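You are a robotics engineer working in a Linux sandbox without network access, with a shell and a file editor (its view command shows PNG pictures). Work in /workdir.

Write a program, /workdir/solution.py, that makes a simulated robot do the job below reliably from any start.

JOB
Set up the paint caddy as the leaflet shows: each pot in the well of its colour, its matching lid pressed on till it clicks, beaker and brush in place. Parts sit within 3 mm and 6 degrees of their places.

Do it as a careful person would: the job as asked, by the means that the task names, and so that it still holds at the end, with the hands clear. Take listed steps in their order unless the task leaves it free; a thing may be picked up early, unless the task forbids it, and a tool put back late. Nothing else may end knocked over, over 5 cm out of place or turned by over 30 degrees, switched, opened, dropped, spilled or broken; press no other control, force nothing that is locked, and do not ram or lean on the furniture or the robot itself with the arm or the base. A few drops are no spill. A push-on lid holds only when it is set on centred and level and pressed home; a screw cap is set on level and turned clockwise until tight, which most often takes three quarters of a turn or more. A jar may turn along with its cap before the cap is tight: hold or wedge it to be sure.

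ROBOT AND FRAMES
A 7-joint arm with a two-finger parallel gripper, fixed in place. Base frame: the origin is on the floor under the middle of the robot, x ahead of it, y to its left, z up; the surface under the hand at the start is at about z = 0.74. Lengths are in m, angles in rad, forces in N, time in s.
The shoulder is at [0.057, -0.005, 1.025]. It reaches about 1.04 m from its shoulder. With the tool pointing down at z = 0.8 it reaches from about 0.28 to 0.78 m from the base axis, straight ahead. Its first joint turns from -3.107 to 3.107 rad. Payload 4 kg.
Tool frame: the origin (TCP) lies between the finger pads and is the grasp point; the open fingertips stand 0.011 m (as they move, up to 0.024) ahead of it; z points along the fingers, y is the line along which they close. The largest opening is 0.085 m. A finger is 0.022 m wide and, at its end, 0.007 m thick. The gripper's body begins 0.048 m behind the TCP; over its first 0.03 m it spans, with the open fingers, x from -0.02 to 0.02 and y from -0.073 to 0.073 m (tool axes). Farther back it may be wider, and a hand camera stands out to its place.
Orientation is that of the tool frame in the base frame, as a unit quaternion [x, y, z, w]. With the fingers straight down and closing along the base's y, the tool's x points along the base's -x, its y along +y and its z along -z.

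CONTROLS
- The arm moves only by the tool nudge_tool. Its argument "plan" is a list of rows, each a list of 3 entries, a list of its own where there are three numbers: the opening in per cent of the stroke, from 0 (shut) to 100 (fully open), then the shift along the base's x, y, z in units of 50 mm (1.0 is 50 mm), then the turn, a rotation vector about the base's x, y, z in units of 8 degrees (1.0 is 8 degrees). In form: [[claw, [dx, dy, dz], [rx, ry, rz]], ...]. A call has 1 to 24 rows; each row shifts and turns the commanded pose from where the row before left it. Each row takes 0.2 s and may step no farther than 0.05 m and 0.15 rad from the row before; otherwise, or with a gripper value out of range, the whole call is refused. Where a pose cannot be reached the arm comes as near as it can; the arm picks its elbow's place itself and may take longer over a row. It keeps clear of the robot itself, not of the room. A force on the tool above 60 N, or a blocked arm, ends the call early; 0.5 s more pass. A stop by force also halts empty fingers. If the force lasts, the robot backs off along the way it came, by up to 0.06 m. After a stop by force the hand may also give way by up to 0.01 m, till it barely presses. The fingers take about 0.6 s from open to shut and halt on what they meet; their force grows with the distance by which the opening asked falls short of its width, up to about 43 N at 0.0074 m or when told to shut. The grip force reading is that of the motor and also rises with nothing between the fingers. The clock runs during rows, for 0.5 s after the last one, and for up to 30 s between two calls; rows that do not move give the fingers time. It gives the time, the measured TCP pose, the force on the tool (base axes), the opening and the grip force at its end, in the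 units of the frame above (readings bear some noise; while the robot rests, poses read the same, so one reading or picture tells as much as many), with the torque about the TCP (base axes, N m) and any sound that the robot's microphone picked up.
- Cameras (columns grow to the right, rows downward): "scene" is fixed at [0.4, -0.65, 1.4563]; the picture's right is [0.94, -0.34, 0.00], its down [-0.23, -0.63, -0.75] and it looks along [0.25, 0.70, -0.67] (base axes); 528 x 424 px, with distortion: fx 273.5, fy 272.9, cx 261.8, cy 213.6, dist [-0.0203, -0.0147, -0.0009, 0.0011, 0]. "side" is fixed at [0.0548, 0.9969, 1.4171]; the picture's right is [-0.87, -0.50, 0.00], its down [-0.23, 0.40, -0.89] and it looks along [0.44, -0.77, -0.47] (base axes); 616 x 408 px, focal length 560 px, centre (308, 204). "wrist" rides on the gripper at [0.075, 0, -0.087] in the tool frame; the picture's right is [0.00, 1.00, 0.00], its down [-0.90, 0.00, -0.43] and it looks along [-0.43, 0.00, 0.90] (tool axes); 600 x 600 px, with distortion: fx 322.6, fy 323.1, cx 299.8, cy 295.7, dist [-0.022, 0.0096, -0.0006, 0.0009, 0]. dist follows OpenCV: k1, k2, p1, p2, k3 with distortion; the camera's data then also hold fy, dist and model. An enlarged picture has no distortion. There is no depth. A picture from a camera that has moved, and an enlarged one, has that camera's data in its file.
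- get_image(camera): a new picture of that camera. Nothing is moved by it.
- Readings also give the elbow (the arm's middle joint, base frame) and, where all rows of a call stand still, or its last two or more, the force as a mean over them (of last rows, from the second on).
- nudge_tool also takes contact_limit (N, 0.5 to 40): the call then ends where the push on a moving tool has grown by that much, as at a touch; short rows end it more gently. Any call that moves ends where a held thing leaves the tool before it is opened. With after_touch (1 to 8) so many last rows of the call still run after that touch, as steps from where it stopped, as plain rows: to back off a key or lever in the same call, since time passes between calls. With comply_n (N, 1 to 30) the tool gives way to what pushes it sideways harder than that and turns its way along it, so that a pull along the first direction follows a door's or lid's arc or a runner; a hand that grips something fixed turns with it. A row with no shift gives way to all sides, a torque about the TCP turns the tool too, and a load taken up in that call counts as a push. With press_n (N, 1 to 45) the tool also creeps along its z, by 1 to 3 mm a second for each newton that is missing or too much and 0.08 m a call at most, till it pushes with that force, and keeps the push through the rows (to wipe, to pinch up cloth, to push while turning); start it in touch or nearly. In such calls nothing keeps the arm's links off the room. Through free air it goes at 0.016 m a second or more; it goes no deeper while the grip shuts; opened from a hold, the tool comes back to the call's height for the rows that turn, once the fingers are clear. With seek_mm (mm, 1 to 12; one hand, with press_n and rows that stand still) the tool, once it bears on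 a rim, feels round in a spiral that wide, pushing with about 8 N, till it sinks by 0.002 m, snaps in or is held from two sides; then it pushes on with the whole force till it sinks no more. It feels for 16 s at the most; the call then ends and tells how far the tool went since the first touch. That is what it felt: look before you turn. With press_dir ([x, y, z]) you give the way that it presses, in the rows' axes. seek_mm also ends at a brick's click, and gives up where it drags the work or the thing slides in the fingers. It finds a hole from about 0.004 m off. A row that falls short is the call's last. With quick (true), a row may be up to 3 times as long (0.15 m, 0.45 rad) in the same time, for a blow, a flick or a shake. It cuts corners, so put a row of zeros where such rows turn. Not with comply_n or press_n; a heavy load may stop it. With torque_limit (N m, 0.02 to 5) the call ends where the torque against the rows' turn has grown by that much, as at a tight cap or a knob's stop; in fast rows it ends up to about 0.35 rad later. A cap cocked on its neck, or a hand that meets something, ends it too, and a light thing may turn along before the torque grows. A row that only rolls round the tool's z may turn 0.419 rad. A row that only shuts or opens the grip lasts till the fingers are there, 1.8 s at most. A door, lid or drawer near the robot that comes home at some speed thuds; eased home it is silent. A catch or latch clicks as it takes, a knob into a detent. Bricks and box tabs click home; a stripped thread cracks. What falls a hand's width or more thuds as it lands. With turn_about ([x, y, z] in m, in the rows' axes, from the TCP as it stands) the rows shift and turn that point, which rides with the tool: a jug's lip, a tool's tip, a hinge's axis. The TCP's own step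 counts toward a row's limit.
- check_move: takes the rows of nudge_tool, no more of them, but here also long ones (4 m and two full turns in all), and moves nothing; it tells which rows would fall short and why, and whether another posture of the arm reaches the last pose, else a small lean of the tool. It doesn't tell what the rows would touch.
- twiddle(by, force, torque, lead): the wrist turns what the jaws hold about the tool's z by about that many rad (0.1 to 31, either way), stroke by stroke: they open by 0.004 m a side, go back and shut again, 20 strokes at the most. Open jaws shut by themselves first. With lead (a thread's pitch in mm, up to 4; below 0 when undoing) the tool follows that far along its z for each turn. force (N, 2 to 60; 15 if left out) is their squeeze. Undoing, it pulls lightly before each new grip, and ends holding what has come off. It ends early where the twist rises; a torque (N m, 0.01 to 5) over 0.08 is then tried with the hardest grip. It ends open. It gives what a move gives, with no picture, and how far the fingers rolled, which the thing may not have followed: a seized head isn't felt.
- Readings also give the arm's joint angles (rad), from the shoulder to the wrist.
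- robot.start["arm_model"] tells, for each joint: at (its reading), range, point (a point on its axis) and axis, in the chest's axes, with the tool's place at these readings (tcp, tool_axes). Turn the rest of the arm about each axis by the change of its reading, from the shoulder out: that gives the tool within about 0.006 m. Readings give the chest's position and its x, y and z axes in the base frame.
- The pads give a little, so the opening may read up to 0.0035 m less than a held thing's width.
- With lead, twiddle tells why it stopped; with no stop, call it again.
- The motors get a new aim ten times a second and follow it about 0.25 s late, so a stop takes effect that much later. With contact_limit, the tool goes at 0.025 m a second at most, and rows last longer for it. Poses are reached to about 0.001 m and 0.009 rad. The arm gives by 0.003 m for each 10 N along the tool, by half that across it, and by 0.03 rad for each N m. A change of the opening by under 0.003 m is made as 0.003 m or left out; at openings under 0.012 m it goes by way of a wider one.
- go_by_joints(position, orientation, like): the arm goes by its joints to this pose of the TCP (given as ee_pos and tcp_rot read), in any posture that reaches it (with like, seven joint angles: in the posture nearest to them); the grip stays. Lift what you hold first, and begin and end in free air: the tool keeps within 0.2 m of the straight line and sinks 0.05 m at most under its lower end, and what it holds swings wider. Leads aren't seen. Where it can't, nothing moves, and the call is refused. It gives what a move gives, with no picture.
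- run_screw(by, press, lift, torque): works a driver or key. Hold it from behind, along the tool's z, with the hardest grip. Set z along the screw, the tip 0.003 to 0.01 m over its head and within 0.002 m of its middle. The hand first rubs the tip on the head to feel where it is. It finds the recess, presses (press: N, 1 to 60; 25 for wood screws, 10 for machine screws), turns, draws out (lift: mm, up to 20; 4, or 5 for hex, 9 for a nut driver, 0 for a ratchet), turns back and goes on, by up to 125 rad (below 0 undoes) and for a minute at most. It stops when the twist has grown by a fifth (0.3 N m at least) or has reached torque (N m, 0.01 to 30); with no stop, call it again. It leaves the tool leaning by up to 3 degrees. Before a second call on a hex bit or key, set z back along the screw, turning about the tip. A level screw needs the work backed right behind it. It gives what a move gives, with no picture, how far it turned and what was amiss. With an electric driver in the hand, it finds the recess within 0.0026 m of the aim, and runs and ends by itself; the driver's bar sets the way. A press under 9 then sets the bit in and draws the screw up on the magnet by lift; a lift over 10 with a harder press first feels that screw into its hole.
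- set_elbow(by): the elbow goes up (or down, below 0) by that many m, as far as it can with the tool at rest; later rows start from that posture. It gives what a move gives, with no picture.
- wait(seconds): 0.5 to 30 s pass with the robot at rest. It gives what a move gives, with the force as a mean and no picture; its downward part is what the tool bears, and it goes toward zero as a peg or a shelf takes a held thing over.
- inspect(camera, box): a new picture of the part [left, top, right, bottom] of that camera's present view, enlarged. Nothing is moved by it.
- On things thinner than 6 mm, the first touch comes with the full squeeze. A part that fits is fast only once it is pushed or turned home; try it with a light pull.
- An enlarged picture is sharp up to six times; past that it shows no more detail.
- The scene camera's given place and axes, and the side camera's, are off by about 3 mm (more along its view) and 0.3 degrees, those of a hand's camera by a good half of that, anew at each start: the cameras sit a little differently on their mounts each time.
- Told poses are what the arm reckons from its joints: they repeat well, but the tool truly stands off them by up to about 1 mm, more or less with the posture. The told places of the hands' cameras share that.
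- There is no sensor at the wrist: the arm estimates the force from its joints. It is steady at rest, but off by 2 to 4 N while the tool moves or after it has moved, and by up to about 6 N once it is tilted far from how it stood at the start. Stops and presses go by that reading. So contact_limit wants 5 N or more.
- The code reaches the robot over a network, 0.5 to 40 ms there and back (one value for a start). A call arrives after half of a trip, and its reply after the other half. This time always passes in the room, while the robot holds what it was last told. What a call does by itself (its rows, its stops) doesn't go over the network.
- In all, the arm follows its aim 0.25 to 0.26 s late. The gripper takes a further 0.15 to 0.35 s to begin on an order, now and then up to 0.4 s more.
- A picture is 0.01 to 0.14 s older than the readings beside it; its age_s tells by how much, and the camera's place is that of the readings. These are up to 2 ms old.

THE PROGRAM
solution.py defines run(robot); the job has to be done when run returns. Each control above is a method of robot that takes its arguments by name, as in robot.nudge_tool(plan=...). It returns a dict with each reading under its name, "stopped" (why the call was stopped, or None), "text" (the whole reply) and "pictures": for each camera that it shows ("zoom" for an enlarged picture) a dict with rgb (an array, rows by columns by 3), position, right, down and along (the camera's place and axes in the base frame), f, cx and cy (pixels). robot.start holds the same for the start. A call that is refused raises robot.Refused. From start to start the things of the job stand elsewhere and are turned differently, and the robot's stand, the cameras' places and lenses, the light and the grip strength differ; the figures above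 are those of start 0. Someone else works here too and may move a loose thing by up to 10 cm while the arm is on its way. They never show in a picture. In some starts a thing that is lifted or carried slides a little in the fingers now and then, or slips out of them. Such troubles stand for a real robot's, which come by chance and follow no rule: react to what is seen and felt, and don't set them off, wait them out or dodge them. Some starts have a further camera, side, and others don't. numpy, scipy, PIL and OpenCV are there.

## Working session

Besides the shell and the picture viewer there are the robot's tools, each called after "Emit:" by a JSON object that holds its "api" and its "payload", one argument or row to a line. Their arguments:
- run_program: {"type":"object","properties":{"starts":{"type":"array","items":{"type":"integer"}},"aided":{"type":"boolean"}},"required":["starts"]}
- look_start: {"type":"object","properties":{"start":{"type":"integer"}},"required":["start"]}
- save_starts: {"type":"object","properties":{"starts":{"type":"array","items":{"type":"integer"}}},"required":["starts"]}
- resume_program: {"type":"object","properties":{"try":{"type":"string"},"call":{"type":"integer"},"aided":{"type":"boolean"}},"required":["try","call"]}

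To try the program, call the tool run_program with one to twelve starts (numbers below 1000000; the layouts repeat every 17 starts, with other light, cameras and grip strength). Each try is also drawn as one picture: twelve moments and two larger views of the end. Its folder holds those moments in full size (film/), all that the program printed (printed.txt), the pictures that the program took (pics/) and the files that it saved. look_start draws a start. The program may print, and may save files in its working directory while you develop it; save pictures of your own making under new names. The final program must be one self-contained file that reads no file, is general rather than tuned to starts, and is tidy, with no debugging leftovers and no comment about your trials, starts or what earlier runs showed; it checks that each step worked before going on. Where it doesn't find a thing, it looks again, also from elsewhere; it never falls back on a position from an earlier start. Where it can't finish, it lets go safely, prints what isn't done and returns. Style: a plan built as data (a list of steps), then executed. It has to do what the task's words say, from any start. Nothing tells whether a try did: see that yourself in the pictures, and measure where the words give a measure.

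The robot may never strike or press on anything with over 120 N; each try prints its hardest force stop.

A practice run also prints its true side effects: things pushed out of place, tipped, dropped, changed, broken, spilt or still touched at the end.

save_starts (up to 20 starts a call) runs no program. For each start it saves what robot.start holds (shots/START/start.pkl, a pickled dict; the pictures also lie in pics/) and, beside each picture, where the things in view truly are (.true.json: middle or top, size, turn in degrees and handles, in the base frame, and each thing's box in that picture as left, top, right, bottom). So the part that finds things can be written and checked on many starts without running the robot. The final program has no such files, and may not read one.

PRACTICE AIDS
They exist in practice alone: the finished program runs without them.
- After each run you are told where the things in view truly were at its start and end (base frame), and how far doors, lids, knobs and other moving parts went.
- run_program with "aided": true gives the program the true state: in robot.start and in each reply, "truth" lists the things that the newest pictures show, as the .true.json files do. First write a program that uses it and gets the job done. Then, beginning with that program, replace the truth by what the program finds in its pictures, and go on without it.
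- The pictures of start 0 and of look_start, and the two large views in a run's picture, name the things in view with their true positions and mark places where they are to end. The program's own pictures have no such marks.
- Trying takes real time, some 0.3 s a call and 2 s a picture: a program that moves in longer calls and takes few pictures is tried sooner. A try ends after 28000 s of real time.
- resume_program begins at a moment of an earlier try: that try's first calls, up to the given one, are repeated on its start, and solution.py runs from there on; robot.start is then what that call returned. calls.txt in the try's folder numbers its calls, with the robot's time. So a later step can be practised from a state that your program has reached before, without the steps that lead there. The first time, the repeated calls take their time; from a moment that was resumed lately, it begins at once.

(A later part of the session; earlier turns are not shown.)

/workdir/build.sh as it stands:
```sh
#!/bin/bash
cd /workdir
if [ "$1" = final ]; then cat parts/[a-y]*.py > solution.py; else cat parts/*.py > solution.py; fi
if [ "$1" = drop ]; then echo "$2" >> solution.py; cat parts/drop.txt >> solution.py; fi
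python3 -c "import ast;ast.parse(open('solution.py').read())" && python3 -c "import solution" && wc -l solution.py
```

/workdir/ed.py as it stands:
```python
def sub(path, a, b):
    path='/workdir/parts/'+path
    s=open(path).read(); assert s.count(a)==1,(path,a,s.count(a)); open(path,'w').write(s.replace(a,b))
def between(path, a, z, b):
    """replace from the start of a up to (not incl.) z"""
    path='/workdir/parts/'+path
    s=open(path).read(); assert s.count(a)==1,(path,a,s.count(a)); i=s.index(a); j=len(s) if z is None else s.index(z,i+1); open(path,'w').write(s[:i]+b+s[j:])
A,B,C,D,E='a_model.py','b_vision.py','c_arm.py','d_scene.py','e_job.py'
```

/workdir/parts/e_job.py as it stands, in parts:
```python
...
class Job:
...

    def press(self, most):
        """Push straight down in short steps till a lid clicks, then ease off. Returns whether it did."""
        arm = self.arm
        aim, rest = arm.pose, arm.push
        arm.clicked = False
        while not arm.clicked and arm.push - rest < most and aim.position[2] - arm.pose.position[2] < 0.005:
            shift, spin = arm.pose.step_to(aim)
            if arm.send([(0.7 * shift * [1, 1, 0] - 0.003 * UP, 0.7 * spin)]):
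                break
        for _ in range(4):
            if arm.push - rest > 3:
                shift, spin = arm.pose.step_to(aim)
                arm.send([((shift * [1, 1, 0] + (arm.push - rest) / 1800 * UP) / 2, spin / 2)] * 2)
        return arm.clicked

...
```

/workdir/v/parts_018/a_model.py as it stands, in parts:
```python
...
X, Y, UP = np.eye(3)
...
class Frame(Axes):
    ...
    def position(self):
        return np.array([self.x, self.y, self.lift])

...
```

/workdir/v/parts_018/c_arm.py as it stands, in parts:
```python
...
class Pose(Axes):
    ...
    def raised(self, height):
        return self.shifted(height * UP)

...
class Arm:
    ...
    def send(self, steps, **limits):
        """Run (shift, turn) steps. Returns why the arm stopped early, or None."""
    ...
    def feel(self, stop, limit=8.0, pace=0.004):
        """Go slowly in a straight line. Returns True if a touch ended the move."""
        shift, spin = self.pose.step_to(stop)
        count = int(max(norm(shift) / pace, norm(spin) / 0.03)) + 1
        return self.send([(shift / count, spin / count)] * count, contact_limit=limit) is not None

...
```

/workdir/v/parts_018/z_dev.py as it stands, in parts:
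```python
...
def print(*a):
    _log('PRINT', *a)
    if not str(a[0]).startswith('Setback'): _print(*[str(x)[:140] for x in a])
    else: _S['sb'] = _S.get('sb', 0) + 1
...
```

Emit:
{"api": "run_program", "payload": {
  "starts": [25,28,30,32,22,24]
}}

```text
start 25: the program ran to its end; ended at 434 s after 338 calls; force stops 0; side effects: none; picture: runs/018_start25/film.png
truly, at the start (base frame, m): paint caddy middle [0.567, 0.02, 0.764], turned -94.0 degrees; turmeric paint pot middle [0.428, 0.044, 0.763], turned 7.0 degrees; paprika paint pot middle [0.445, 0.249, 0.763], turned -132.0 degrees; cinnamon paint pot middle [0.711, 0.161, 0.763], turned 131.0 degrees; spinach paint pot middle [0.718, 0.005, 0.763], turned 88.0 degrees; beetroot paint pot middle [0.728, 0.088, 0.763], turned -20.0 degrees; charcoal paint pot middle [0.661, 0.383, 0.763], turned -8.0 degrees; water beaker middle [0.567, -0.325, 0.771], turned -72.0 degrees; chubby paintbrush middle [0.494, 0.399, 0.747], turned -110.0 degrees; turmeric pot lid middle [0.621, -0.18, 0.747], turned -178.0 degrees; paprika pot lid middle [0.717, -0.244, 0.747], turned -69.0 degrees; cinnamon pot lid middle [0.714, -0.335, 0.747], turned -173.0 degrees; spinach pot lid middle [0.334, -0.11, 0.747], turned 133.0 degrees; beetroot pot lid middle [0.545, -0.421, 0.747], turned 155.0 degrees; charcoal pot lid middle [0.713, -0.093, 0.747], turned 125.0 degrees
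truly, at the end (base frame, m): paint caddy middle [0.567, 0.02, 0.764], turned -94.0 degrees; turmeric paint pot middle [0.625, 0.116, 0.777], turned 11.0 degrees; paprika paint pot middle [0.62, 0.052, 0.777], turned -114.0 degrees; cinnamon paint pot middle [0.615, -0.012, 0.777], turned 116.0 degrees; spinach paint pot middle [0.558, 0.12, 0.777], turned 103.0 degrees; beetroot paint pot middle [0.553, 0.056, 0.777], turned 69.0 degrees; charcoal paint pot middle [0.549, -0.007, 0.777], turned -101.0 degrees; water beaker middle [0.577, -0.075, 0.785], turned -108.0 degrees; chubby paintbrush middle [0.496, 0.026, 0.784], turned -95.0 degrees; turmeric pot lid middle [0.625, 0.116, 0.798], turned -129.0 degrees; paprika pot lid middle [0.62, 0.052, 0.798], turned 3.0 degrees; cinnamon pot lid middle [0.615, -0.012, 0.798], turned 154.0 degrees; spinach pot lid middle [0.558, 0.12, 0.798], turned -161.0 degrees; beetroot pot lid middle [0.553, 0.056, 0.798], turned -128.0 degrees; charcoal pot lid middle [0.549, -0.007, 0.798], turned 179.0 degrees; leaflet middle [0.903, -0.011, 0.873], turned -81.0 degrees
The caddy is set up.
setbacks 0 calls 338 robot time 434 real 599

start 28: the program ran to its end; ended at 459 s after 347 calls; force stops 0; side effects: none; picture: runs/018_start28/film.png
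truly, at the start (base frame, m): paint caddy middle [0.577, 0.009, 0.764], turned -86.0 degrees; turmeric paint pot middle [0.72, 0.052, 0.763], turned 36.0 degrees; paprika paint pot middle [0.482, 0.341, 0.763], turned -56.0 degrees; cinnamon paint pot middle [0.671, 0.212, 0.763], turned -22.0 degrees; spinach paint pot middle [0.492, 0.257, 0.763], turned -70.0 degrees; beetroot paint pot middle [0.464, 0.452, 0.763], turned -139.0 degrees; charcoal paint pot middle [0.403, 0.171, 0.763], turned 102.0 degrees; water beaker middle [0.399, 0.019, 0.771], turned -31.0 degrees; chubby paintbrush middle [0.651, 0.496, 0.747], turned 87.0 degrees; turmeric pot lid middle [0.546, -0.462, 0.747], turned -37.0 degrees; paprika pot lid middle [0.414, -0.319, 0.747], turned 14.0 degrees; cinnamon pot lid middle [0.623, -0.273, 0.747], turned -26.0 degrees; spinach pot lid middle [0.742, -0.155, 0.747], turned 145.0 degrees; beetroot pot lid middle [0.327, -0.156, 0.747], turned 0.0 degrees; charcoal pot lid middle [0.616, -0.188, 0.747], turned 55.0 degrees
truly, at the end (base frame, m): paint caddy middle [0.577, 0.009, 0.764], turned -86.0 degrees; turmeric paint pot middle [0.62, 0.111, 0.777], turned 44.0 degrees; paprika paint pot middle [0.624, 0.047, 0.777], turned -45.0 degrees; cinnamon paint pot middle [0.628, -0.016, 0.777], turned -89.0 degrees; spinach paint pot middle [0.553, 0.107, 0.777], turned -88.0 degrees; beetroot paint pot middle [0.559, 0.043, 0.777], turned -138.0 degrees; charcoal paint pot middle [0.562, -0.022, 0.777], turned 30.0 degrees; water beaker middle [0.601, -0.085, 0.785], turned -88.0 degrees; chubby paintbrush middle [0.506, 0.004, 0.784], turned -86.0 degrees; turmeric pot lid middle [0.62, 0.111, 0.798], turned 64.0 degrees; paprika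 pot lid middle [0.624, 0.047, 0.798], turned 105.0 degrees; cinnamon pot lid middle [0.628, -0.016, 0.798], turned -48.0 degrees; spinach pot lid middle [0.553, 0.107, 0.8], turned 116.0 degrees; beetroot pot lid middle [0.559, 0.043, 0.8], turned -10.0 degrees; charcoal pot lid middle [0.562, -0.022, 0.798], turned 118.0 degrees; leaflet middle [0.917, 0.017, 0.873], turned -93.0 degrees
The caddy is set up.
setbacks 0 calls 347 robot time 459 real 623

start 30: the program ran to its end; ended at 436 s after 321 calls; force stops 0; side effects: none; picture: runs/018_start30/film.png
truly, at the start (base frame, m): paint caddy middle [0.565, 0.016, 0.764], turned -90.0 degrees; turmeric paint pot middle [0.62, 0.211, 0.763], turned -7.0 degrees; paprika paint pot middle [0.337, 0.2, 0.763], turned -136.0 degrees; cinnamon paint pot middle [0.503, 0.383, 0.763], turned 142.0 degrees; spinach paint pot middle [0.422, 0.108, 0.763], turned 173.0 degrees; beetroot paint pot middle [0.403, 0.201, 0.763], turned 99.0 degrees; charcoal paint pot middle [0.748, 0.419, 0.763], turned -103.0 degrees; water beaker middle [0.728, 0.118, 0.771], turned 127.0 degrees; chubby paintbrush middle [0.741, 0.269, 0.747], turned 130.0 degrees; turmeric pot lid middle [0.702, -0.328, 0.747], turned -31.0 degrees; paprika pot lid middle [0.525, -0.192, 0.747], turned 169.0 degrees; cinnamon pot lid middle [0.734, -0.156, 0.747], turned -28.0 degrees; spinach pot lid middle [0.584, -0.408, 0.747], turned -21.0 degrees; beetroot pot lid middle [0.635, -0.234, 0.747], turned -136.0 degrees; charcoal pot lid middle [0.705, -0.06, 0.747], turned -160.0 degrees
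truly, at the end (base frame, m): paint caddy middle [0.565, 0.016, 0.764], turned -90.0 degrees; turmeric paint pot middle [0.615, 0.116, 0.777], turned -16.0 degrees; paprika paint pot middle [0.616, 0.052, 0.777], turned -121.0 degrees; cinnamon paint pot middle [0.616, -0.013, 0.777], turned 55.0 degrees; spinach paint pot middle [0.548, 0.115, 0.777], turned 170.0 degrees; beetroot paint pot middle [0.55, 0.052, 0.777], turned 120.0 degrees; charcoal paint pot middle [0.55, -0.013, 0.777], turned -45.0 degrees; water beaker middle [0.583, -0.078, 0.785], turned 49.0 degrees; chubby paintbrush middle [0.493, 0.017, 0.784], turned -90.0 degrees; turmeric pot lid middle [0.615, 0.116, 0.798], turned 37.0 degrees; paprika pot lid middle [0.616, 0.052, 0.798], turned -118.0 degrees; cinnamon pot lid middle [0.616, -0.013, 0.798], turned 13.0 degrees; spinach pot lid middle [0.548, 0.115, 0.798], turned 59.0 degrees; beetroot pot lid middle [0.55, 0.052, 0.798], turned -63.0 degrees; charcoal pot lid middle [0.55, -0.013, 0.798], turned -111.0 degrees; leaflet middle [0.899, -0.041, 0.873], turned -86.0 degrees
The caddy is set up.
setbacks 1 calls 321 robot time 436 real 610

start 32: the program ran to its end; ended at 420 s after 326 calls; force stops 0; side effects: none; picture: runs/018_start32/film.png
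truly, at the start (base frame, m): paint caddy middle [0.482, -0.447, 0.764], turned -33.0 degrees; turmeric paint pot middle [0.532, -0.119, 0.763], turned 6.0 degrees; paprika paint pot middle [0.416, -0.244, 0.763], turned -131.0 degrees; cinnamon paint pot middle [0.682, -0.371, 0.763], turned 10.0 degrees; spinach paint pot middle [0.512, -0.234, 0.763], turned 154.0 degrees; beetroot paint pot middle [0.664, -0.288, 0.763], turned 96.0 degrees; charcoal paint pot middle [0.774, -0.174, 0.763], turned 49.0 degrees; water beaker middle [0.286, -0.653, 0.771], turned -18.0 degrees; chubby paintbrush middle [0.825, -0.338, 0.747], turned 31.0 degrees; turmeric pot lid middle [0.149, -0.481, 0.747], turned 128.0 degrees; paprika pot lid middle [0.314, -0.733, 0.747], turned 58.0 degrees; cinnamon pot lid middle [0.262, -0.501, 0.747], turned -180.0 degrees; spinach pot lid middle [0.312, -0.554, 0.747], turned -58.0 degrees; beetroot pot lid middle [0.136, -0.58, 0.747], turned -145.0 degrees; charcoal pot lid middle [0.41, -0.606, 0.747], turned 39.0 degrees
truly, at the end (base frame, m): paint caddy middle [0.482, -0.447, 0.764], turned -33.0 degrees; turmeric paint pot middle [0.425, -0.351, 0.777], turned -24.0 degrees; paprika paint pot middle [0.48, -0.387, 0.777], turned -169.0 degrees; cinnamon paint pot middle [0.534, -0.422, 0.777], turned -1.0 degrees; spinach paint pot middle [0.39, -0.406, 0.777], turned 101.0 degrees; beetroot paint pot middle [0.445, -0.443, 0.777], turned 43.0 degrees; charcoal paint pot middle [0.497, -0.477, 0.777], turned 62.0 degrees; water beaker middle [0.572, -0.485, 0.785], turned 9.0 degrees; chubby paintbrush middle [0.443, -0.508, 0.784], turned -33.0 degrees; turmeric pot lid middle [0.425, -0.351, 0.798], turned 134.0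 degrees; paprika pot lid middle [0.48, -0.387, 0.798], turned 131.0 degrees; cinnamon pot lid middle [0.534, -0.422, 0.798], turned 180.0 degrees; spinach pot lid middle [0.39, -0.406, 0.798], turned -69.0 degrees; beetroot pot lid middle [0.445, -0.443, 0.798], turned -141.0 degrees; charcoal pot lid middle [0.497, -0.477, 0.798], turned 23.0 degrees; leaflet middle [0.721, -0.686, 0.873], turned -124.0 degrees
The caddy is set up.
setbacks 0 calls 326 robot time 420 real 597

start 22: the program ran to its end; ended at 429 s after 317 calls; force stops 0; side effects: none; picture: runs/018_start22/film.png
truly, at the start (base frame, m): paint caddy middle [0.505, 0.12, 0.764], turned 3.0 degrees; turmeric paint pot middle [0.558, 0.52, 0.763], turned -31.0 degrees; paprika paint pot middle [0.738, 0.236, 0.763], turned 157.0 degrees; cinnamon paint pot middle [0.63, 0.311, 0.763], turned 135.0 degrees; spinach paint pot middle [0.557, 0.341, 0.763], turned 45.0 degrees; beetroot paint pot middle [0.598, 0.409, 0.763], turned 59.0 degrees; charcoal paint pot middle [0.397, 0.26, 0.763], turned -76.0 degrees; water beaker middle [0.659, -0.394, 0.771], turned 107.0 degrees; chubby paintbrush middle [0.471, 0.345, 0.747], turned -102.0 degrees; turmeric pot lid middle [0.448, -0.378, 0.747], turned -73.0 degrees; paprika pot lid middle [0.496, -0.019, 0.747], turned -106.0 degrees; cinnamon pot lid middle [0.675, -0.193, 0.747], turned -57.0 degrees; spinach pot lid middle [0.708, -0.066, 0.747], turned -144.0 degrees; beetroot pot lid middle [0.492, -0.171, 0.747], turned -129.0 degrees; charcoal pot lid middle [0.599, -0.055, 0.747], turned -105.0 degrees
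truly, at the end (base frame, m): paint caddy middle [0.505, 0.12, 0.764], turned 3.0 degrees; turmeric paint pot middle [0.403, 0.165, 0.777], turned 53.0 degrees; paprika paint pot middle [0.467, 0.168, 0.777], turned -73.0 degrees; cinnamon paint pot middle [0.532, 0.172, 0.777], turned 126.0 degrees; spinach paint pot middle [0.406, 0.099, 0.777], turned 56.0 degrees; beetroot paint pot middle [0.47, 0.102, 0.777], turned 67.0 degrees; charcoal paint pot middle [0.535, 0.106, 0.777], turned -71.0 degrees; water beaker middle [0.598, 0.142, 0.785], turned 140.0 degrees; chubby paintbrush middle [0.509, 0.048, 0.784], turned 3.0 degrees; turmeric pot lid middle [0.403, 0.165, 0.798], turned 10.0 degrees; paprika pot lid middle [0.467, 0.168, 0.798], turned -37.0 degrees; cinnamon pot lid middle [0.532, 0.172, 0.798], turned 11.0 degrees; spinach pot lid middle [0.406, 0.099, 0.798], turned -108.0 degrees; beetroot pot lid middle [0.47, 0.102, 0.798], turned -62.0 degrees; charcoal pot lid middle [0.535, 0.106, 0.798], turned -58.0 degrees; leaflet middle [0.898, 0.158, 0.873], turned -94.0 degrees
The caddy is set up.
setbacks 0 calls 317 robot time 429 real 626

start 24: the program ran to its end; ended at 427 s after 331 calls; force stops 0; side effects: none; picture: runs/018_start24/film.png
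truly, at the start (base frame, m): paint caddy middle [0.565, 0.0, 0.764], turned -90.0 degrees; turmeric paint pot middle [0.382, 0.056, 0.763], turned 66.0 degrees; paprika paint pot middle [0.692, 0.067, 0.763], turned 12.0 degrees; cinnamon paint pot middle [0.581, 0.506, 0.763], turned 68.0 degrees; spinach paint pot middle [0.564, 0.204, 0.763], turned -43.0 degrees; beetroot paint pot middle [0.35, 0.19, 0.763], turned 112.0 degrees; charcoal paint pot middle [0.615, 0.285, 0.763], turned 49.0 degrees; water beaker middle [0.378, -0.118, 0.771], turned 125.0 degrees; chubby paintbrush middle [0.419, 0.271, 0.747], turned -95.0 degrees; turmeric pot lid middle [0.642, -0.194, 0.747], turned 12.0 degrees; paprika pot lid middle [0.572, -0.338, 0.747], turned 79.0 degrees; cinnamon pot lid middle [0.713, -0.283, 0.747], turned 96.0 degrees; spinach pot lid middle [0.414, -0.02, 0.747], turned 136.0 degrees; beetroot pot lid middle [0.72, -0.059, 0.747], turned 17.0 degrees; charcoal pot lid middle [0.449, -0.434, 0.747], turned -179.0 degrees
truly, at the end (base frame, m): paint caddy middle [0.565, 0.0, 0.764], turned -90.0 degrees; turmeric paint pot middle [0.616, 0.099, 0.777], turned 66.0 degrees; paprika paint pot middle [0.615, 0.035, 0.777], turned 55.0 degrees; cinnamon paint pot middle [0.616, -0.03, 0.777], turned -39.0 degrees; spinach paint pot middle [0.548, 0.099, 0.777], turned -54.0 degrees; beetroot paint pot middle [0.549, 0.034, 0.777], turned 38.0 degrees; charcoal paint pot middle [0.55, -0.029, 0.777], turned -27.0 degrees; water beaker middle [0.582, -0.095, 0.785], turned 90.0 degrees; chubby paintbrush middle [0.493, -0.001, 0.784], turned -90.0 degrees; turmeric pot lid middle [0.616, 0.099, 0.798], turned 85.0 degrees; paprika pot lid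 middle [0.615, 0.035, 0.798], turned 161.0 degrees; cinnamon pot lid middle [0.616, -0.03, 0.798], turned 71.0 degrees; spinach pot lid middle [0.548, 0.099, 0.798], turned 180.0 degrees; beetroot pot lid middle [0.549, 0.034, 0.798], turned 70.0 degrees; charcoal pot lid middle [0.55, -0.029, 0.798], turned 179.0 degrees; leaflet middle [0.904, 0.027, 0.873], turned -86.0 degrees
The caddy is set up.
setbacks 1 calls 331 robot time 427 real 621
```

```bash
cd /workdir && ls runs/018_start28 && python3 summ.py runs/018_start* | cut -c1-330; grep -c UNTANGLE runs/018_start*/log.txt; cat lg.sh
```

```text
calls.txt
film
film.png
log.txt
looks.pkl
pics
printed.txt
solution.py
## runs/018_start22
  lows: {sight: [(0.67, 186), (0.77, 253)], held: [(0.62, 146), (0.62, 302)], caddy: [(0.7, 283), (0.84, 316)], check: [(0.64, 316), (0.69, 316)], mv: [((-1.6), 316), ((-1.5), 316)], F: [(-24, 156), (-24, 178)]}
  short -0.6 -0.7 -0.8 -0.2 -0.1 -0.1 1.8 0.9 1.2 1.4 1.0 0.8 0.2 0.1 | q [-0.6  0.2 -0.2  0.6 -0.8  0.5 -1.9] [ 1.2  1.2  1.1  2.1 -0.1  1.4  2.2]
    317 brush: PRINT The caddy is set up.
## runs/018_start24
  lows: {sight: [(0.73, 160), (0.73, 204)], held: [(0.53, 315), (0.56, 167)], caddy: [(0.82, 158), (0.82, 294)], check: [(0.58, 330), (0.61, 202)], mv: [((-1.4), 330), ((-1.2), 225)], F: [(-21, 279), (-19, 221)]}
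  short 0.1 -0.4 -0.1 -0.3 -0.3 -0.5 1.6 0.9 1.0 1.7 1.6 5.3 1.9 -0.2 -0.7 | q [-0.6  0.2  0.   0.8 -0.7  0.6 -1. ] [1.  1.2 1.1 2.1 0.1 1.4 1.7]
    265 charcoal lid: PRINT Setback: the charcoal lid caught on an edge
    313 brush slid [-0.4 -0.4  0.1] 7deg sc 0.56
    331 brush: PRINT The caddy is set up.
## runs/018_start25
  lows: {sight: [(0.67, 189), (0.72, 191)], held: [(0.6, 196), (0.6, 256)], caddy: [(0.79, 304), (0.84, 140)], check: [(0.58, 337), (0.69, 337)], mv: [((-2.1), 234), ((-1.5), 337)], F: [(-21, 160), (-21, 266)]}
  short -0.8 -0.6 -0.9 -0.1 -0.1 -0.2 1.3 1.0 0.9 1.3 0.9 0.9 0.2 -0.3 | q [-0.8  0.2 -0.9  0.7 -0.1  0.4 -1.6] [0.7 1.2 0.1 2.2 0.6 1.4 1.1]
    150 turmeric lid: press False
    231 spinach lid: press False
    338 brush: PRINT The caddy is set up.
## runs/018_start28
  lows: {sight: [(0.68, 178), (0.69, 180)], held: [(0.54, 330), (0.56, 224)], caddy: [(0.82, 151), (0.83, 312)], check: [(0.59, 346), (0.67, 346)], mv: [((-1.7), 346), ((-1.5), 239)], F: [(-21, 172), (-21, 211)]}
  short 0.0 -0.5 -0.4 -0.6 -0.0 -0.6 1.3 1.1 2.8 0.8 1.5 1.5 -0.0 -1.0 | q [-0.8  0.2 -0.8  0.7 -0.1  0.5 -1.7] [0.7 1.2 0.5 2.2 0.5 1.4 1.1]
    185 cinnamon lid slid [ 1.7  0.3 -1.7] 1deg sc 0.70
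    199 cinnamon lid: press False
    236 spinach lid: press False
    268 beetroot lid: press False
    347 brush: PRINT The caddy is set up.
## runs/018_start30
  lows: {sight: [(0.66, 198), (0.69, 178)], held: [(0.48, 229), (0.61, 185)], caddy: [(0.6, 275), (0.79, 282)], check: [(0.46, 320), (0.59, 320)], mv: [((-1.3), 220), ((-1.3), 320)], F: [(-26, 260), (-24, 148)]}
  short -0.4 -0.2 -0.9 -0.6 -0.4 -0.5 1.5 1.5 1.2 1.2 0.9 1.4 0.4 -0.2 | q [-0.9  0.2 -1.   0.6  0.   0.5 -1.6] [0.7 1.2 0.  2.1 0.7 1.4 1.4]
    161 paprika lid slid [ 0.7 -0.1 -1.9] 0deg sc 0.67
    286 brush: sight None
    286 brush: PRINT Setback: the brush isn't where it was seen
    286 brush: SEARCH brush [0.7 0.3 0.8]
    321 brush: PRINT The caddy is set up.
## runs/018_start32
  lows: {sight: [(0.7, 182), (0.72, 184)], held: [(0.57, 261), (0.57, 309)], caddy: [(0.79, 288), (0.81, 295)], check: [(0.61, 325), (0.71, 325)], mv: [((-1.5), 325), ((-1.3), 157)], F: [(-20, 153), (-20, 200)]}
  short -0.5 -0.6 -0.5 0.2 -0.5 -0.6 1.6 2.3 1.1 1.0 0.7 1.6 -0.5 -1.1 | q [-1.5  0.2 -0.8  0.5 -0.2  0.  -1.4] [0.7 1.4 0.3 1.9 0.3 1.4 1.3]
    166 paprika lid slid [ 1.8  0.1 -2. ] 1deg sc 0.65
    326 brush: PRINT The caddy is set up.
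runs/018_start22/log.txt:0
runs/018_start24/log.txt:0
runs/018_start25/log.txt:0
runs/018_start28/log.txt:0
runs/018_start30/log.txt:0
runs/018_start32/log.txt:0
#!/bin/bash
# lg.sh RUN from to
awk -v a=$2 -v b=$3 '{n=substr($0,2,4)+0; if (substr($0,1,1)=="[" && n>=a && n<=b) print}' runs/$1/log.txt | sed -e 's/ q \[[^]]*\]//' -e 's/^\[ *\([0-9]*\) *[0-9.]*\]/\1/' -e 's/STOP stopped in row [0-9]*: the force on the tool changed.*/TOUCH/' | tr -s ' ' | cut -c1-130
```

```bash
cd /workdir && ./lg.sh 018_start28 226 246; echo; ./lg.sh 018_start28 262 278; echo; ./lg.sh 018_start28 194 208
```

```text
226 held0 spinach lid c [ 0.4 0.1 19.3] ax [ 6.9 -0. -56.9] sc 0.56 merit 0.54
226 held spinach lid c [ 0.4 0.3 19.1] ax [ 6.9 0. -56.9] sc 0.64 merit 0.62
226 caddy True [576.9 8.6 0.5] yaw -85.60 sc 0.92
226 seat [552. 108.7 817.7] tw -60 pi 6.9 ro 0.0 reach 158
227 nudge 2 G p [552.4 108.1 830.1] F [-0.7 0.2 2. ] w 39.9 g 32 
228 nudge 2 G p [552. 109. 827.7] F [ 2.1 -1.2 -0.9] w 39.9 g 32 
229 nudge 4 G p [551.7 108.8 820.8] F [-0.2 -1.4 0.7] w 39.9 g 32 
230 nudge 2 G p [552.2 108.9 818.5] F [0.1 0.3 4.7] w 39.9 g 32 
230 lower short 0.8
231 nudge 1 p [552.5 108.8 818.4] F [-2.8 0.3 10.9] w 39.9 g 32 
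232 nudge 1 p [552.9 108.9 818.3] F [-4.1 -0.5 16.1] w 39.9 g 32 
233 nudge 1 p [553.1 109.2 816.4] F [-1.8 -2.8 18.6] w 39.6 g 31 
234 nudge 1 p [553.1 109. 813.8] F [-0.7 -0.9 17.1] w 39.6 g 32 
235 nudge 1 p [553.2 109. 811. ] F [ 0.2 -1.6 18. ] w 39.6 g 30 
236 nudge 2 p [551.4 108.7 811.4] F [1.5 0. 6.4] w 39.6 g 29 
236 press False
237 nudge 1 p [551.3 108.5 811.5] F [0. 0.3 1.9] w 51.2 g 0 
238 nudge 3 p [542.3 116.5 893. ] F [ 0.9 -0.6 1.5] w 51.2 g 0 
239 caddy True [577.1 8.3 0.3] yaw -85.70 sc 0.93
239 check True spinach lid (array([-1.1, -1. , 0. ]), 0.79)
240 nudge 1 p [542.4 116.3 892.6] F [ 1.3 -0.5 1.4] w 0.0 g 26 
241 nudge 13 p [552.9 106.8 842.1] F [-0.4 0.5 -0.7] w 0.0 g 26 
242 nudge 4 G p [552.6 106.4 834.3] F [0.7 0.4 1.9] w 0.0 g 26 
243 nudge 10 G p [552.7 106.5 830.8] F [ 0.1 -1.1 1.6] w 0.0 g 22 snap TOUCH
244 nudge 4 p [552.4 107. 914.5] F [0.4 1. 0.8] w 0.0 g 25 
245 nudge 1 p [552.3 106.8 914. ] F [ 0.6 -0.2 0.6] w 85.2 g 0 
246 caddy True [577.4 8.2 -0. ] yaw -85.61 sc 0.91
246 check True spinach lid (array([-0.9, -1. , 0. ]), 0.79)
246 === STEP beetroot lid
246 best_grip [ 330. -157. 765.8] tw 0 pi -7.0 ro 0.0 reach 98 strain 8.4

262 nudge 2 G p [561. 41.3 819.3] F [-1.4 -0.9 2.4] w 39.9 g 32 TOUCH
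262 lower short 1.5
263 nudge 1 p [561.2 41.2 819.2] F [ 0. -0.5 4.7] w 39.9 g 32 
264 nudge 1 p [561.4 41.3 819.3] F [-1.8 -0.6 10.3] w 39.9 g 32 
265 nudge 1 p [561.3 41.3 819.2] F [-3.6 -0.7 15.6] w 39.9 g 32 
266 nudge 1 p [561.6 41.1 816.6] F [-4. -1.2 18. ] w 39.9 g 32 
267 nudge 1 p [561.7 40.8 814.1] F [-2.2 -0.3 17.9] w 39.9 g 32 
268 nudge 2 p [560.8 41. 814.6] F [0.7 0.8 2.6] w 39.9 g 32 
268 press False
269 nudge 1 p [559.4 41.3 812.6] F [0.1 1.1 1.1] w 50.8 g 0 
270 nudge 3 p [567.6 34.3 897. ] F [-1.2 -0.9 0.1] w 50.8 g 0 
271 caddy True [576.6 8.3 -0.8] yaw -85.68 sc 0.95
271 check True beetroot lid (array([-0.5, -0.1, 0. ]), 0.76)
272 nudge 1 p [567.9 34.6 896.9] F [-0.2 0. 0.8] w 0.0 g 24 
273 nudge 3 p [557.5 43.3 841.2] F [ 0.2 0.5 -0.7] w 0.0 g 24 
274 nudge 5 G p [558.2 41.6 832.5] F [ 2.3 -0.5 0.5] w 0.0 g 24 
275 nudge 10 G p [558.2 41.8 830.7] F [1.3 0.6 0.3] w 0.0 g 22 snap TOUCH
276 nudge 4 p [558.1 42.1 914.1] F [ 0.7 -0.3 0.8] w 0.0 g 24 
277 nudge 1 p [558.2 42.1 913.1] F [1.1 0. 0.5] w 85.2 g 0 
278 caddy True [577.1 8.3 0.2] yaw -85.63 sc 0.94
278 check True beetroot lid (array([-0.4, -0.2, 0. ]), 0.82)
278 === STEP charcoal lid
278 best_grip [ 616.2 -188.1 764.6] tw 0 pi 0.0 ro 0.0 reach 135 strain 6.5

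194 nudge 1 p [630.6 -17. 818.2] F [-2.8 0.1 10.2] w 39.9 g 32 
195 nudge 1 p [630.6 -17. 818.1] F [-3.5 0.5 14.6] w 39.9 g 32 
196 nudge 1 p [630.4 -17.1 816.9] F [-3.4 0.7 17.8] w 39.9 g 32 
197 nudge 1 p [631.1 -17.2 814. ] F [-3.5 -1.1 16.8] w 39.9 g 32 
198 nudge 1 p [631.2 -17.7 810.7] F [-2.9 0.6 18.6] w 39.9 g 31 
199 nudge 2 p [629.6 -16.6 810.8] F [ 1.4 -1.4 2.9] w 39.9 g 31 
199 press False
200 nudge 1 p [628.6 -15.7 809.1] F [ 0. -0.8 -0.3] w 50.8 g 0 
201 nudge 3 p [631.1 -17.5 895.2] F [-0.7 -1.5 2.3] w 50.8 g 0 
202 caddy True [577.4 8.4 0.2] yaw -85.78 sc 0.92
202 check True cinnamon lid (array([-1.2, -0.6, 0. ]), 0.76)
203 nudge 1 p [631.1 -17.3 894.7] F [-0.7 -1.4 2.7] w 0.0 g 24 
204 nudge 3 p [628.5 -15.9 840.8] F [ 1.4 -1.5 0.4] w 0.0 g 24 
205 nudge 4 G p [628.8 -15.5 834.3] F [-0.2 -0.9 1.7] w 0.0 g 24 
206 nudge 11 G p [629. -15.1 830.8] F [-0.2 -0.4 -0.2] w 0.0 g 22 TOUCH
207 nudge 1 p [629.3 -15.4 830.7] F [-0.8 -0.4 4.3] w 0.0 g 22 
208 nudge 1 p [629.9 -15.1 830.5] F [-0.7 -1.5 9.3] w 0.0 g 22 
```

```bash
cd /workdir && cat > solution.py <<'EOF'
import numpy as np
def run(robot):
    def tr(tag):
        r = robot.get_image(camera="scene")
        for t in r["truth"]:
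            if 'spinach' in t['name'] or 'cinnamon' in t['name']: print(tag, {k: v for k, v in t.items() if k != 'box'})
    tr('before')
    for k in range(7):
        r = robot.nudge_tool(plan=[[0, [0, 0, -0.06], [0, 0, 0]]])
        print(np.round(r['ee_pos'], 4), np.round(r['contact_force'], 1), r.get('heard'))
    r = robot.nudge_tool(plan=[[0, [0, 0, 0.5], [0, 0, 0]]] * 4)
    tr('after')
EOF
```

```text
(no output)
```

Emit:
{"api": "resume_program", "payload": {
  "try": "018_start28",
  "call": 243,
  "aided": true
}}

```text
start 28: the program ran to its end; ended at 330 s after 10 calls; force stops 0; side effects: none; picture: runs/019_start28/film.png
truly, at the start (base frame, m): paint caddy middle [0.577, 0.009, 0.764], turned -86.0 degrees; turmeric paint pot middle [0.72, 0.052, 0.763], turned 36.0 degrees; paprika paint pot middle [0.482, 0.341, 0.763], turned -56.0 degrees; cinnamon paint pot middle [0.671, 0.212, 0.763], turned -22.0 degrees; spinach paint pot middle [0.492, 0.257, 0.763], turned -70.0 degrees; beetroot paint pot middle [0.464, 0.452, 0.763], turned -139.0 degrees; charcoal paint pot middle [0.403, 0.171, 0.763], turned 102.0 degrees; water beaker middle [0.399, 0.019, 0.771], turned -31.0 degrees; chubby paintbrush middle [0.651, 0.496, 0.747], turned 87.0 degrees; turmeric pot lid middle [0.546, -0.462, 0.747], turned -37.0 degrees; paprika pot lid middle [0.414, -0.319, 0.747], turned 14.0 degrees; cinnamon pot lid middle [0.623, -0.273, 0.747], turned -26.0 degrees; spinach pot lid middle [0.742, -0.155, 0.747], turned 145.0 degrees; beetroot pot lid middle [0.327, -0.156, 0.747], turned 0.0 degrees; charcoal pot lid middle [0.616, -0.188, 0.747], turned 55.0 degrees
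truly, at the end (base frame, m): paint caddy middle [0.577, 0.009, 0.764], turned -86.0 degrees; turmeric paint pot middle [0.62, 0.111, 0.777], turned 44.0 degrees; paprika paint pot middle [0.624, 0.047, 0.777], turned -45.0 degrees; cinnamon paint pot middle [0.628, -0.016, 0.777], turned -89.0 degrees; spinach paint pot middle [0.554, 0.107, 0.777], turned -88.0 degrees; beetroot paint pot middle [0.559, 0.043, 0.777], turned -138.0 degrees; charcoal paint pot middle [0.563, -0.022, 0.777], turned 29.0 degrees; water beaker middle [0.399, 0.019, 0.771], turned -31.0 degrees; chubby paintbrush middle [0.651, 0.496, 0.747], turned 87.0 degrees; turmeric pot lid middle [0.62, 0.111, 0.798], turned 64.0 degrees; paprika pot lid middle [0.624, 0.047, 0.798], turned 105.0 degrees; cinnamon pot lid middle [0.628, -0.016, 0.798], turned -48.0 degrees; spinach pot lid middle [0.554, 0.107, 0.8], turned 117.0 degrees; beetroot pot lid middle [0.327, -0.156, 0.747], turned 0.0 degrees; charcoal pot lid middle [0.616, -0.188, 0.747], turned 55.0 degrees; leaflet middle [0.917, 0.017, 0.873], turned -93.0 degrees
before {'name': 'cinnamon paint pot', 'centre': [0.628, -0.016, 0.777], 'size': [0.038, 0.038, 0.046], 'yaw': -89.0, 'tilt': 0, 'foot_top_z': [0.754, 0.8]}
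before {'name': 'spinach paint pot', 'centre': [0.553, 0.107, 0.777], 'size': [0.038, 0.038, 0.046], 'yaw': -88.0, 'tilt': 0, 'foot_top_z': [0.754, 0.8]}
before {'name': 'cinnamon pot lid', 'centre': [0.628, -0.016, 0.798], 'size': [0.04, 0.04, 0.014], 'yaw': -48.0, 'tilt': 0, 'foot_top_z': [0.792, 0.805]}
before {'name': 'spinach pot lid', 'centre': [0.553, 0.107, 0.8], 'size': [0.04, 0.04, 0.014], 'yaw': 116.0, 'tilt': 0, 'foot_top_z': [0.793, 0.806]}
[0.5529 0.1064 0.8308] [-1.3 -1.4  6.1] None
[0.5531 0.1064 0.8307] [-2.6 -1.9 11.7] None
[0.5532 0.1064 0.8306] [-3.1 -1.7 16.5] None
[0.5531 0.1066 0.8304] [-4.7 -2.  21.9] None
[0.5534 0.1066 0.8304] [-6.1 -2.5 27.3] None
[0.5534 0.1067 0.8303] [-7.4 -3.9 32.7] None
[0.5536 0.1066 0.8303] [-9.1 -4.4 38.2] None
after {'name': 'cinnamon paint pot', 'centre': [0.628, -0.016, 0.777], 'size': [0.038, 0.038, 0.046], 'yaw': -89.0, 'tilt': 0, 'foot_top_z': [0.754, 0.8]}
after {'name': 'spinach paint pot', 'centre': [0.554, 0.107, 0.777], 'size': [0.038, 0.038, 0.046], 'yaw': -88.0, 'tilt': 0, 'foot_top_z': [0.754, 0.8]}
after {'name': 'cinnamon pot lid', 'centre': [0.628, -0.016, 0.798], 'size': [0.04, 0.04, 0.014], 'yaw': -48.0, 'tilt': 0, 'foot_top_z': [0.792, 0.805]}
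after {'name': 'spinach pot lid', 'centre': [0.554, 0.107, 0.8], 'size': [0.04, 0.04, 0.014], 'yaw': 117.0, 'tilt': 0, 'foot_top_z': [0.793, 0.806]}
```

```bash
cd /workdir && cat > solution.py <<'EOF'
import numpy as np
def run(robot):
    def tr(tag):
        r = robot.get_image(camera="scene")
        for t in r["truth"]:
            if 'spinach pot lid' in t['name']: print(tag, t['centre'], t['foot_top_z'], t['tilt'])
    tr('before')
    r = robot.nudge_tool(plan=[[0, [0, 0, -0.06], [0, 0, 0]]] * 8)
    print(np.round(r['ee_pos'], 4), np.round(r['contact_force'], 1), r.get('heard'))
    r = robot.nudge_tool(plan=[[0, [0, 0, 0.5], [0, 0, 0]]] * 4)
    tr('after')
EOF
./lg.sh 018_start28 166 175
```

```text
166 nudge 3 G p [624.4 46.6 820. ] F [-0.1 -0.1 1.1] w 39.9 g 31 
167 nudge 2 G p [624.7 46.5 817.3] F [-2. 1. 4.1] w 39.9 g 32 
168 nudge 2 G p [625. 46.5 817.2] F [-3.4 0.9 8.3] w 39.9 g 32 
168 lower short 1.1
169 nudge 1 p [625. 46.5 817.1] F [-5.3 0.6 13.3] w 39.9 g 32 
170 nudge 1 p [625.1 46.6 816.9] F [-7.1 0.5 18.1] w 39.9 g 32 
171 nudge 1 p [625.7 47.2 812.8] F [-4.4 -0.3 17. ] w 39.6 g 32 
172 nudge 1 p [625.6 47. 811.9] F [-5.2 0.5 20.7] w 39.6 g 31 snap 
173 nudge 2 p [625.4 46.7 811.8] F [0.7 0.8 7.7] w 39.6 g 30 
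173 press True
174 nudge 1 p [625.1 46.6 811.9] F [-0.7 0.8 -1. ] w 50.3 g 0 
175 nudge 3 p [622.9 44.5 891.3] F [-0.1 0.5 0.9] w 50.3 g 0 
```

Emit:
{"api": "resume_program", "payload": {
  "try": "018_start28",
  "call": 241,
  "aided": true
}}

```text
start 28: the program ran to its end; ended at 323 s after 4 calls; force stops 0; side effects: none; picture: runs/020_start28/film.png
truly, at the start (base frame, m): paint caddy middle [0.577, 0.009, 0.764], turned -86.0 degrees; turmeric paint pot middle [0.72, 0.052, 0.763], turned 36.0 degrees; paprika paint pot middle [0.482, 0.341, 0.763], turned -56.0 degrees; cinnamon paint pot middle [0.671, 0.212, 0.763], turned -22.0 degrees; spinach paint pot middle [0.492, 0.257, 0.763], turned -70.0 degrees; beetroot paint pot middle [0.464, 0.452, 0.763], turned -139.0 degrees; charcoal paint pot middle [0.403, 0.171, 0.763], turned 102.0 degrees; water beaker middle [0.399, 0.019, 0.771], turned -31.0 degrees; chubby paintbrush middle [0.651, 0.496, 0.747], turned 87.0 degrees; turmeric pot lid middle [0.546, -0.462, 0.747], turned -37.0 degrees; paprika pot lid middle [0.414, -0.319, 0.747], turned 14.0 degrees; cinnamon pot lid middle [0.623, -0.273, 0.747], turned -26.0 degrees; spinach pot lid middle [0.742, -0.155, 0.747], turned 145.0 degrees; beetroot pot lid middle [0.327, -0.156, 0.747], turned 0.0 degrees; charcoal pot lid middle [0.616, -0.188, 0.747], turned 55.0 degrees
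truly, at the end (base frame, m): paint caddy middle [0.577, 0.009, 0.764], turned -86.0 degrees; turmeric paint pot middle [0.62, 0.111, 0.777], turned 44.0 degrees; paprika paint pot middle [0.624, 0.047, 0.777], turned -45.0 degrees; cinnamon paint pot middle [0.628, -0.016, 0.777], turned -89.0 degrees; spinach paint pot middle [0.553, 0.107, 0.777], turned -88.0 degrees; beetroot paint pot middle [0.559, 0.043, 0.777], turned -138.0 degrees; charcoal paint pot middle [0.563, -0.022, 0.777], turned 29.0 degrees; water beaker middle [0.399, 0.019, 0.771], turned -31.0 degrees; chubby paintbrush middle [0.651, 0.496, 0.747], turned 87.0 degrees; turmeric pot lid middle [0.62, 0.111, 0.798], turned 64.0 degrees; paprika pot lid middle [0.624, 0.047, 0.798], turned 105.0 degrees; cinnamon pot lid middle [0.628, -0.016, 0.798], turned -48.0 degrees; spinach pot lid middle [0.553, 0.107, 0.798], turned 116.0 degrees; beetroot pot lid middle [0.327, -0.156, 0.747], turned 0.0 degrees; charcoal pot lid middle [0.616, -0.188, 0.747], turned 55.0 degrees; leaflet middle [0.917, 0.017, 0.873], turned -93.0 degrees
before [0.553, 0.107, 0.8] [0.793, 0.806] 0
[0.5534 0.1065 0.8294] [-4.4 -1.3 19.6] snap
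after [0.553, 0.107, 0.798] [0.792, 0.805] 0
```

```bash
cd /workdir && cat > /tmp/e17.py <<'EOF'
from ed import *
sub(E, '''    def press(self, most):
        """Push straight down in short steps till a lid clicks, then ease off. Returns whether it did."""
        arm = self.arm
        aim, rest = arm.pose, arm.push
        arm.clicked = False
''', '''    def press(self, most, run_up=0.0):
        """Push straight down in short steps till a lid clicks, then ease off. Returns whether it did.

        A run-up through free air goes on into the push without a halt, so that the lid is driven right home.
        """
        arm = self.arm
        aim, rest = arm.pose.raised(-run_up), arm.push
        arm.clicked = False
        if run_up:
            arm.send([(-0.003 * UP, np.zeros(3))] * round((run_up + 0.012) / 0.003))
''')
sub(E, '''        arm.clicked = False
        if not arm.feel(pose.raised(0.005), limit=6.0, pace=0.002):
            arm.feel(pose.raised(-0.003), limit=6.0, pace=0.0008)
        if arm.clicked or self.press(32.0):
''', '''        if self.press(32.0, run_up=arm.pose.position[2] - pose.position[2]):
''')
EOF
PYTHONPATH=. python3 /tmp/e17.py && ./build.sh; ./lg.sh 018_start24 250 274; echo; ./lg.sh 018_start30 284 296;  grep -A16 '\] survey' runs/018_start30/log.txt | grep brush
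```

```text
1916 solution.py
250 sight charcoal lid c [ 448.3 -433.8 746.8] ax [ 0. 0. 57.3] sc 0.89 merit 0.83
251 nudge 2 p [ 449.1 -434.2 790.3] F [ 0.9 0. -0.3] w 53.7 g 0 
252 sight charcoal lid c [ 448.4 -434.1 746.8] ax [ 0. 0. 57.3] sc 0.81 merit 0.78
252 grip [ 448.4 -434.1 764.6] tw -0 pi 0.0 ro 0.0 reach 142
253 nudge 6 G p [ 447.9 -433.5 764.9] F [ 0.5 0.3 -0.9] w 53.7 g 0 
254 nudge 1 p [ 447.7 -433.2 764.6] F [ 0.4 0.4 -0.6] w 39.7 g 36 
255 nudge 4 p [ 447.5 -433.2 845.7] F [1.4 0.7 0.2] w 39.7 g 36 
256 nudge 22 p [549.8 -29.2 857.1] F [ 0.4 -0.4 0.6] w 39.7 g 36 
257 held0 charcoal lid c [ 1.2 0. 17.8] ax [ -0.2 -0. -57.3] sc 0.81 merit 0.78
257 held charcoal lid c [ 1.1 -0.1 17.7] ax [ -0.1 -0. -57.3] sc 0.61 merit 0.57
257 caddy True [565.5 -0. 0.1] yaw -89.93 sc 0.90
258 nudge 2 p [549.2 -28.5 830.7] F [-0.3 0.1 0.3] w 39.7 g 36 
259 held0 charcoal lid c [ 1.1 -0.1 17.7] ax [ -0.1 -0. -57.3] sc 0.61 merit 0.57
259 held charcoal lid c [ 1. -0.1 17.6] ax [ -0.1 -0. -57.3] sc 0.69 merit 0.65
259 caddy True [565.5 0.2 0.2] yaw -89.85 sc 0.90
259 seat [549.7 -28.5 816.1] tw -45 pi -0.1 ro 0.0 reach 191
260 nudge 2 G p [549.3 -28.5 828.6] F [0.3 0.2 0.3] w 39.7 g 36 
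261 nudge 2 G p [549.4 -28.7 825. ] F [0.1 0. 0.4] w 39.7 g 36 
262 nudge 3 G p [549.8 -28.2 823.1] F [-1.6 0.4 5.9] w 39.7 g 36 
263 nudge 3 G p [549.8 -28.3 821.9] F [-1.3 0.4 -0.2] w 39.7 g 36 TOUCH
264 nudge 3 G p [550.2 -28.9 821.4] F [-1.7 0.3 -0.4] w 39.7 g 36 TOUCH
264 lower short 5.3
265 nudge 2 p [548.7 -27.6 844.6] F [ 0.4 -0.2 -0.9] w 39.7 g 36 
265 PRINT Setback: the charcoal lid caught on an edge
266 nudge 3 p [548.7 -27.9 844.1] F [ 0.4 -0.3 -1.1] w 39.7 g 36 
267 nudge 1 p [549.9 -29. 856.6] F [-0.3 -0.6 -1.7] w 39.7 g 36 
268 held0 charcoal lid c [ 1. -0.1 17.6] ax [ -0.1 -0. -57.3] sc 0.69 merit 0.65
268 held charcoal lid c [ 1.2 -0.2 16.6] ax [ 1. 0. -57.3] sc 0.58 merit 0.55
268 caddy True [564.9 -0. 0.1] yaw -89.90 sc 0.90
269 nudge 2 p [549.1 -27.9 829.9] F [-0.6 0.1 -0.5] w 39.7 g 36 
270 held0 charcoal lid c [ 1.2 -0.2 16.6] ax [ 1. 0. -57.3] sc 0.58 merit 0.55
270 held charcoal lid c [ 1. -0.2 16.5] ax [ 1. 0. -57.3] sc 0.68 merit 0.65
270 caddy True [565.4 -0. 0.1] yaw -89.87 sc 0.90
270 seat [549.2 -28.4 814.9] tw -45 pi 1.0 ro 0.0 reach 191
271 nudge 2 G p [549.1 -28.3 828.2] F [-0.7 0.2 -0.5] w 39.7 g 36 
272 nudge 2 G p [548.4 -28.2 823.9] F [-0.3 0.5 -0.9] w 39.7 g 36 
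273 nudge 3 G p [549.4 -28. 818.5] F [-0.9 0.4 -0.8] w 39.7 g 35 
274 nudge 2 G p [549.7 -28.3 816.6] F [-2.7 0. 5.5] w 39.7 g 36 

284 sight brush c [740.5 269.2 746.9] ax [-36.7 44. 0. ] sc 0.80 merit 0.75
285 nudge 3 p [735.3 263.9 792.1] F [-1.1 1.4 3. ] w 27.5 g 0 
286 sight None
286 PRINT Setback: the brush isn't where it was seen
286 SEARCH brush [0.7 0.3 0.8]
287 nudge 1 p [735.1 264.1 792.2] F [-1.6 1.3 2.6] w 85.3 g 0 
288 nudge 2 p [735.2 265. 850.6] F [-2.6 0.1 0.9] w 85.3 g 0 
289 nudge 8 p [635.1 349.6 908.1] F [ 0.1 1.2 -0.1] w 85.3 g 0 
291 nudge 7 p [612.5 217.8 907.6] F [-2.5 0.9 1.5] w 85.3 g 0 
293 nudge 7 p [720.6 138.9 908.1] F [-2.8 -0.4 1.6] w 85.3 g 0 
294 FOUND brush c [681.7 287.6 746.9] ax [-38. 42.9 0. ] sc 0.75 merit 0.73
294 best_grip [681.7 287.6 766.3] tw -74 pi 0.0 ro 0.0 reach 33 strain 10.5
295 nudge 21 p [682.1 287. 851.1] F [-2.2 1.1 1.1] w 27.5 g 0 
296 sight brush c [682.4 286.9 746.9] ax [-37.9 42.9 0. ] sc 0.78 merit 0.76
   brush c [740.8 269.6 746.9] ax [-36.6  44.1   0. ] sc 0.66 merit 0.65
```

```bash
cd /workdir && ./build.sh drop "SEED=2; TILT=0.7; CHANCE=dict(pot=0.35,lid=0.5,beaker=1,brush=1)" && cp -r parts v/parts_021
```

```text
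1943 solution.py
```

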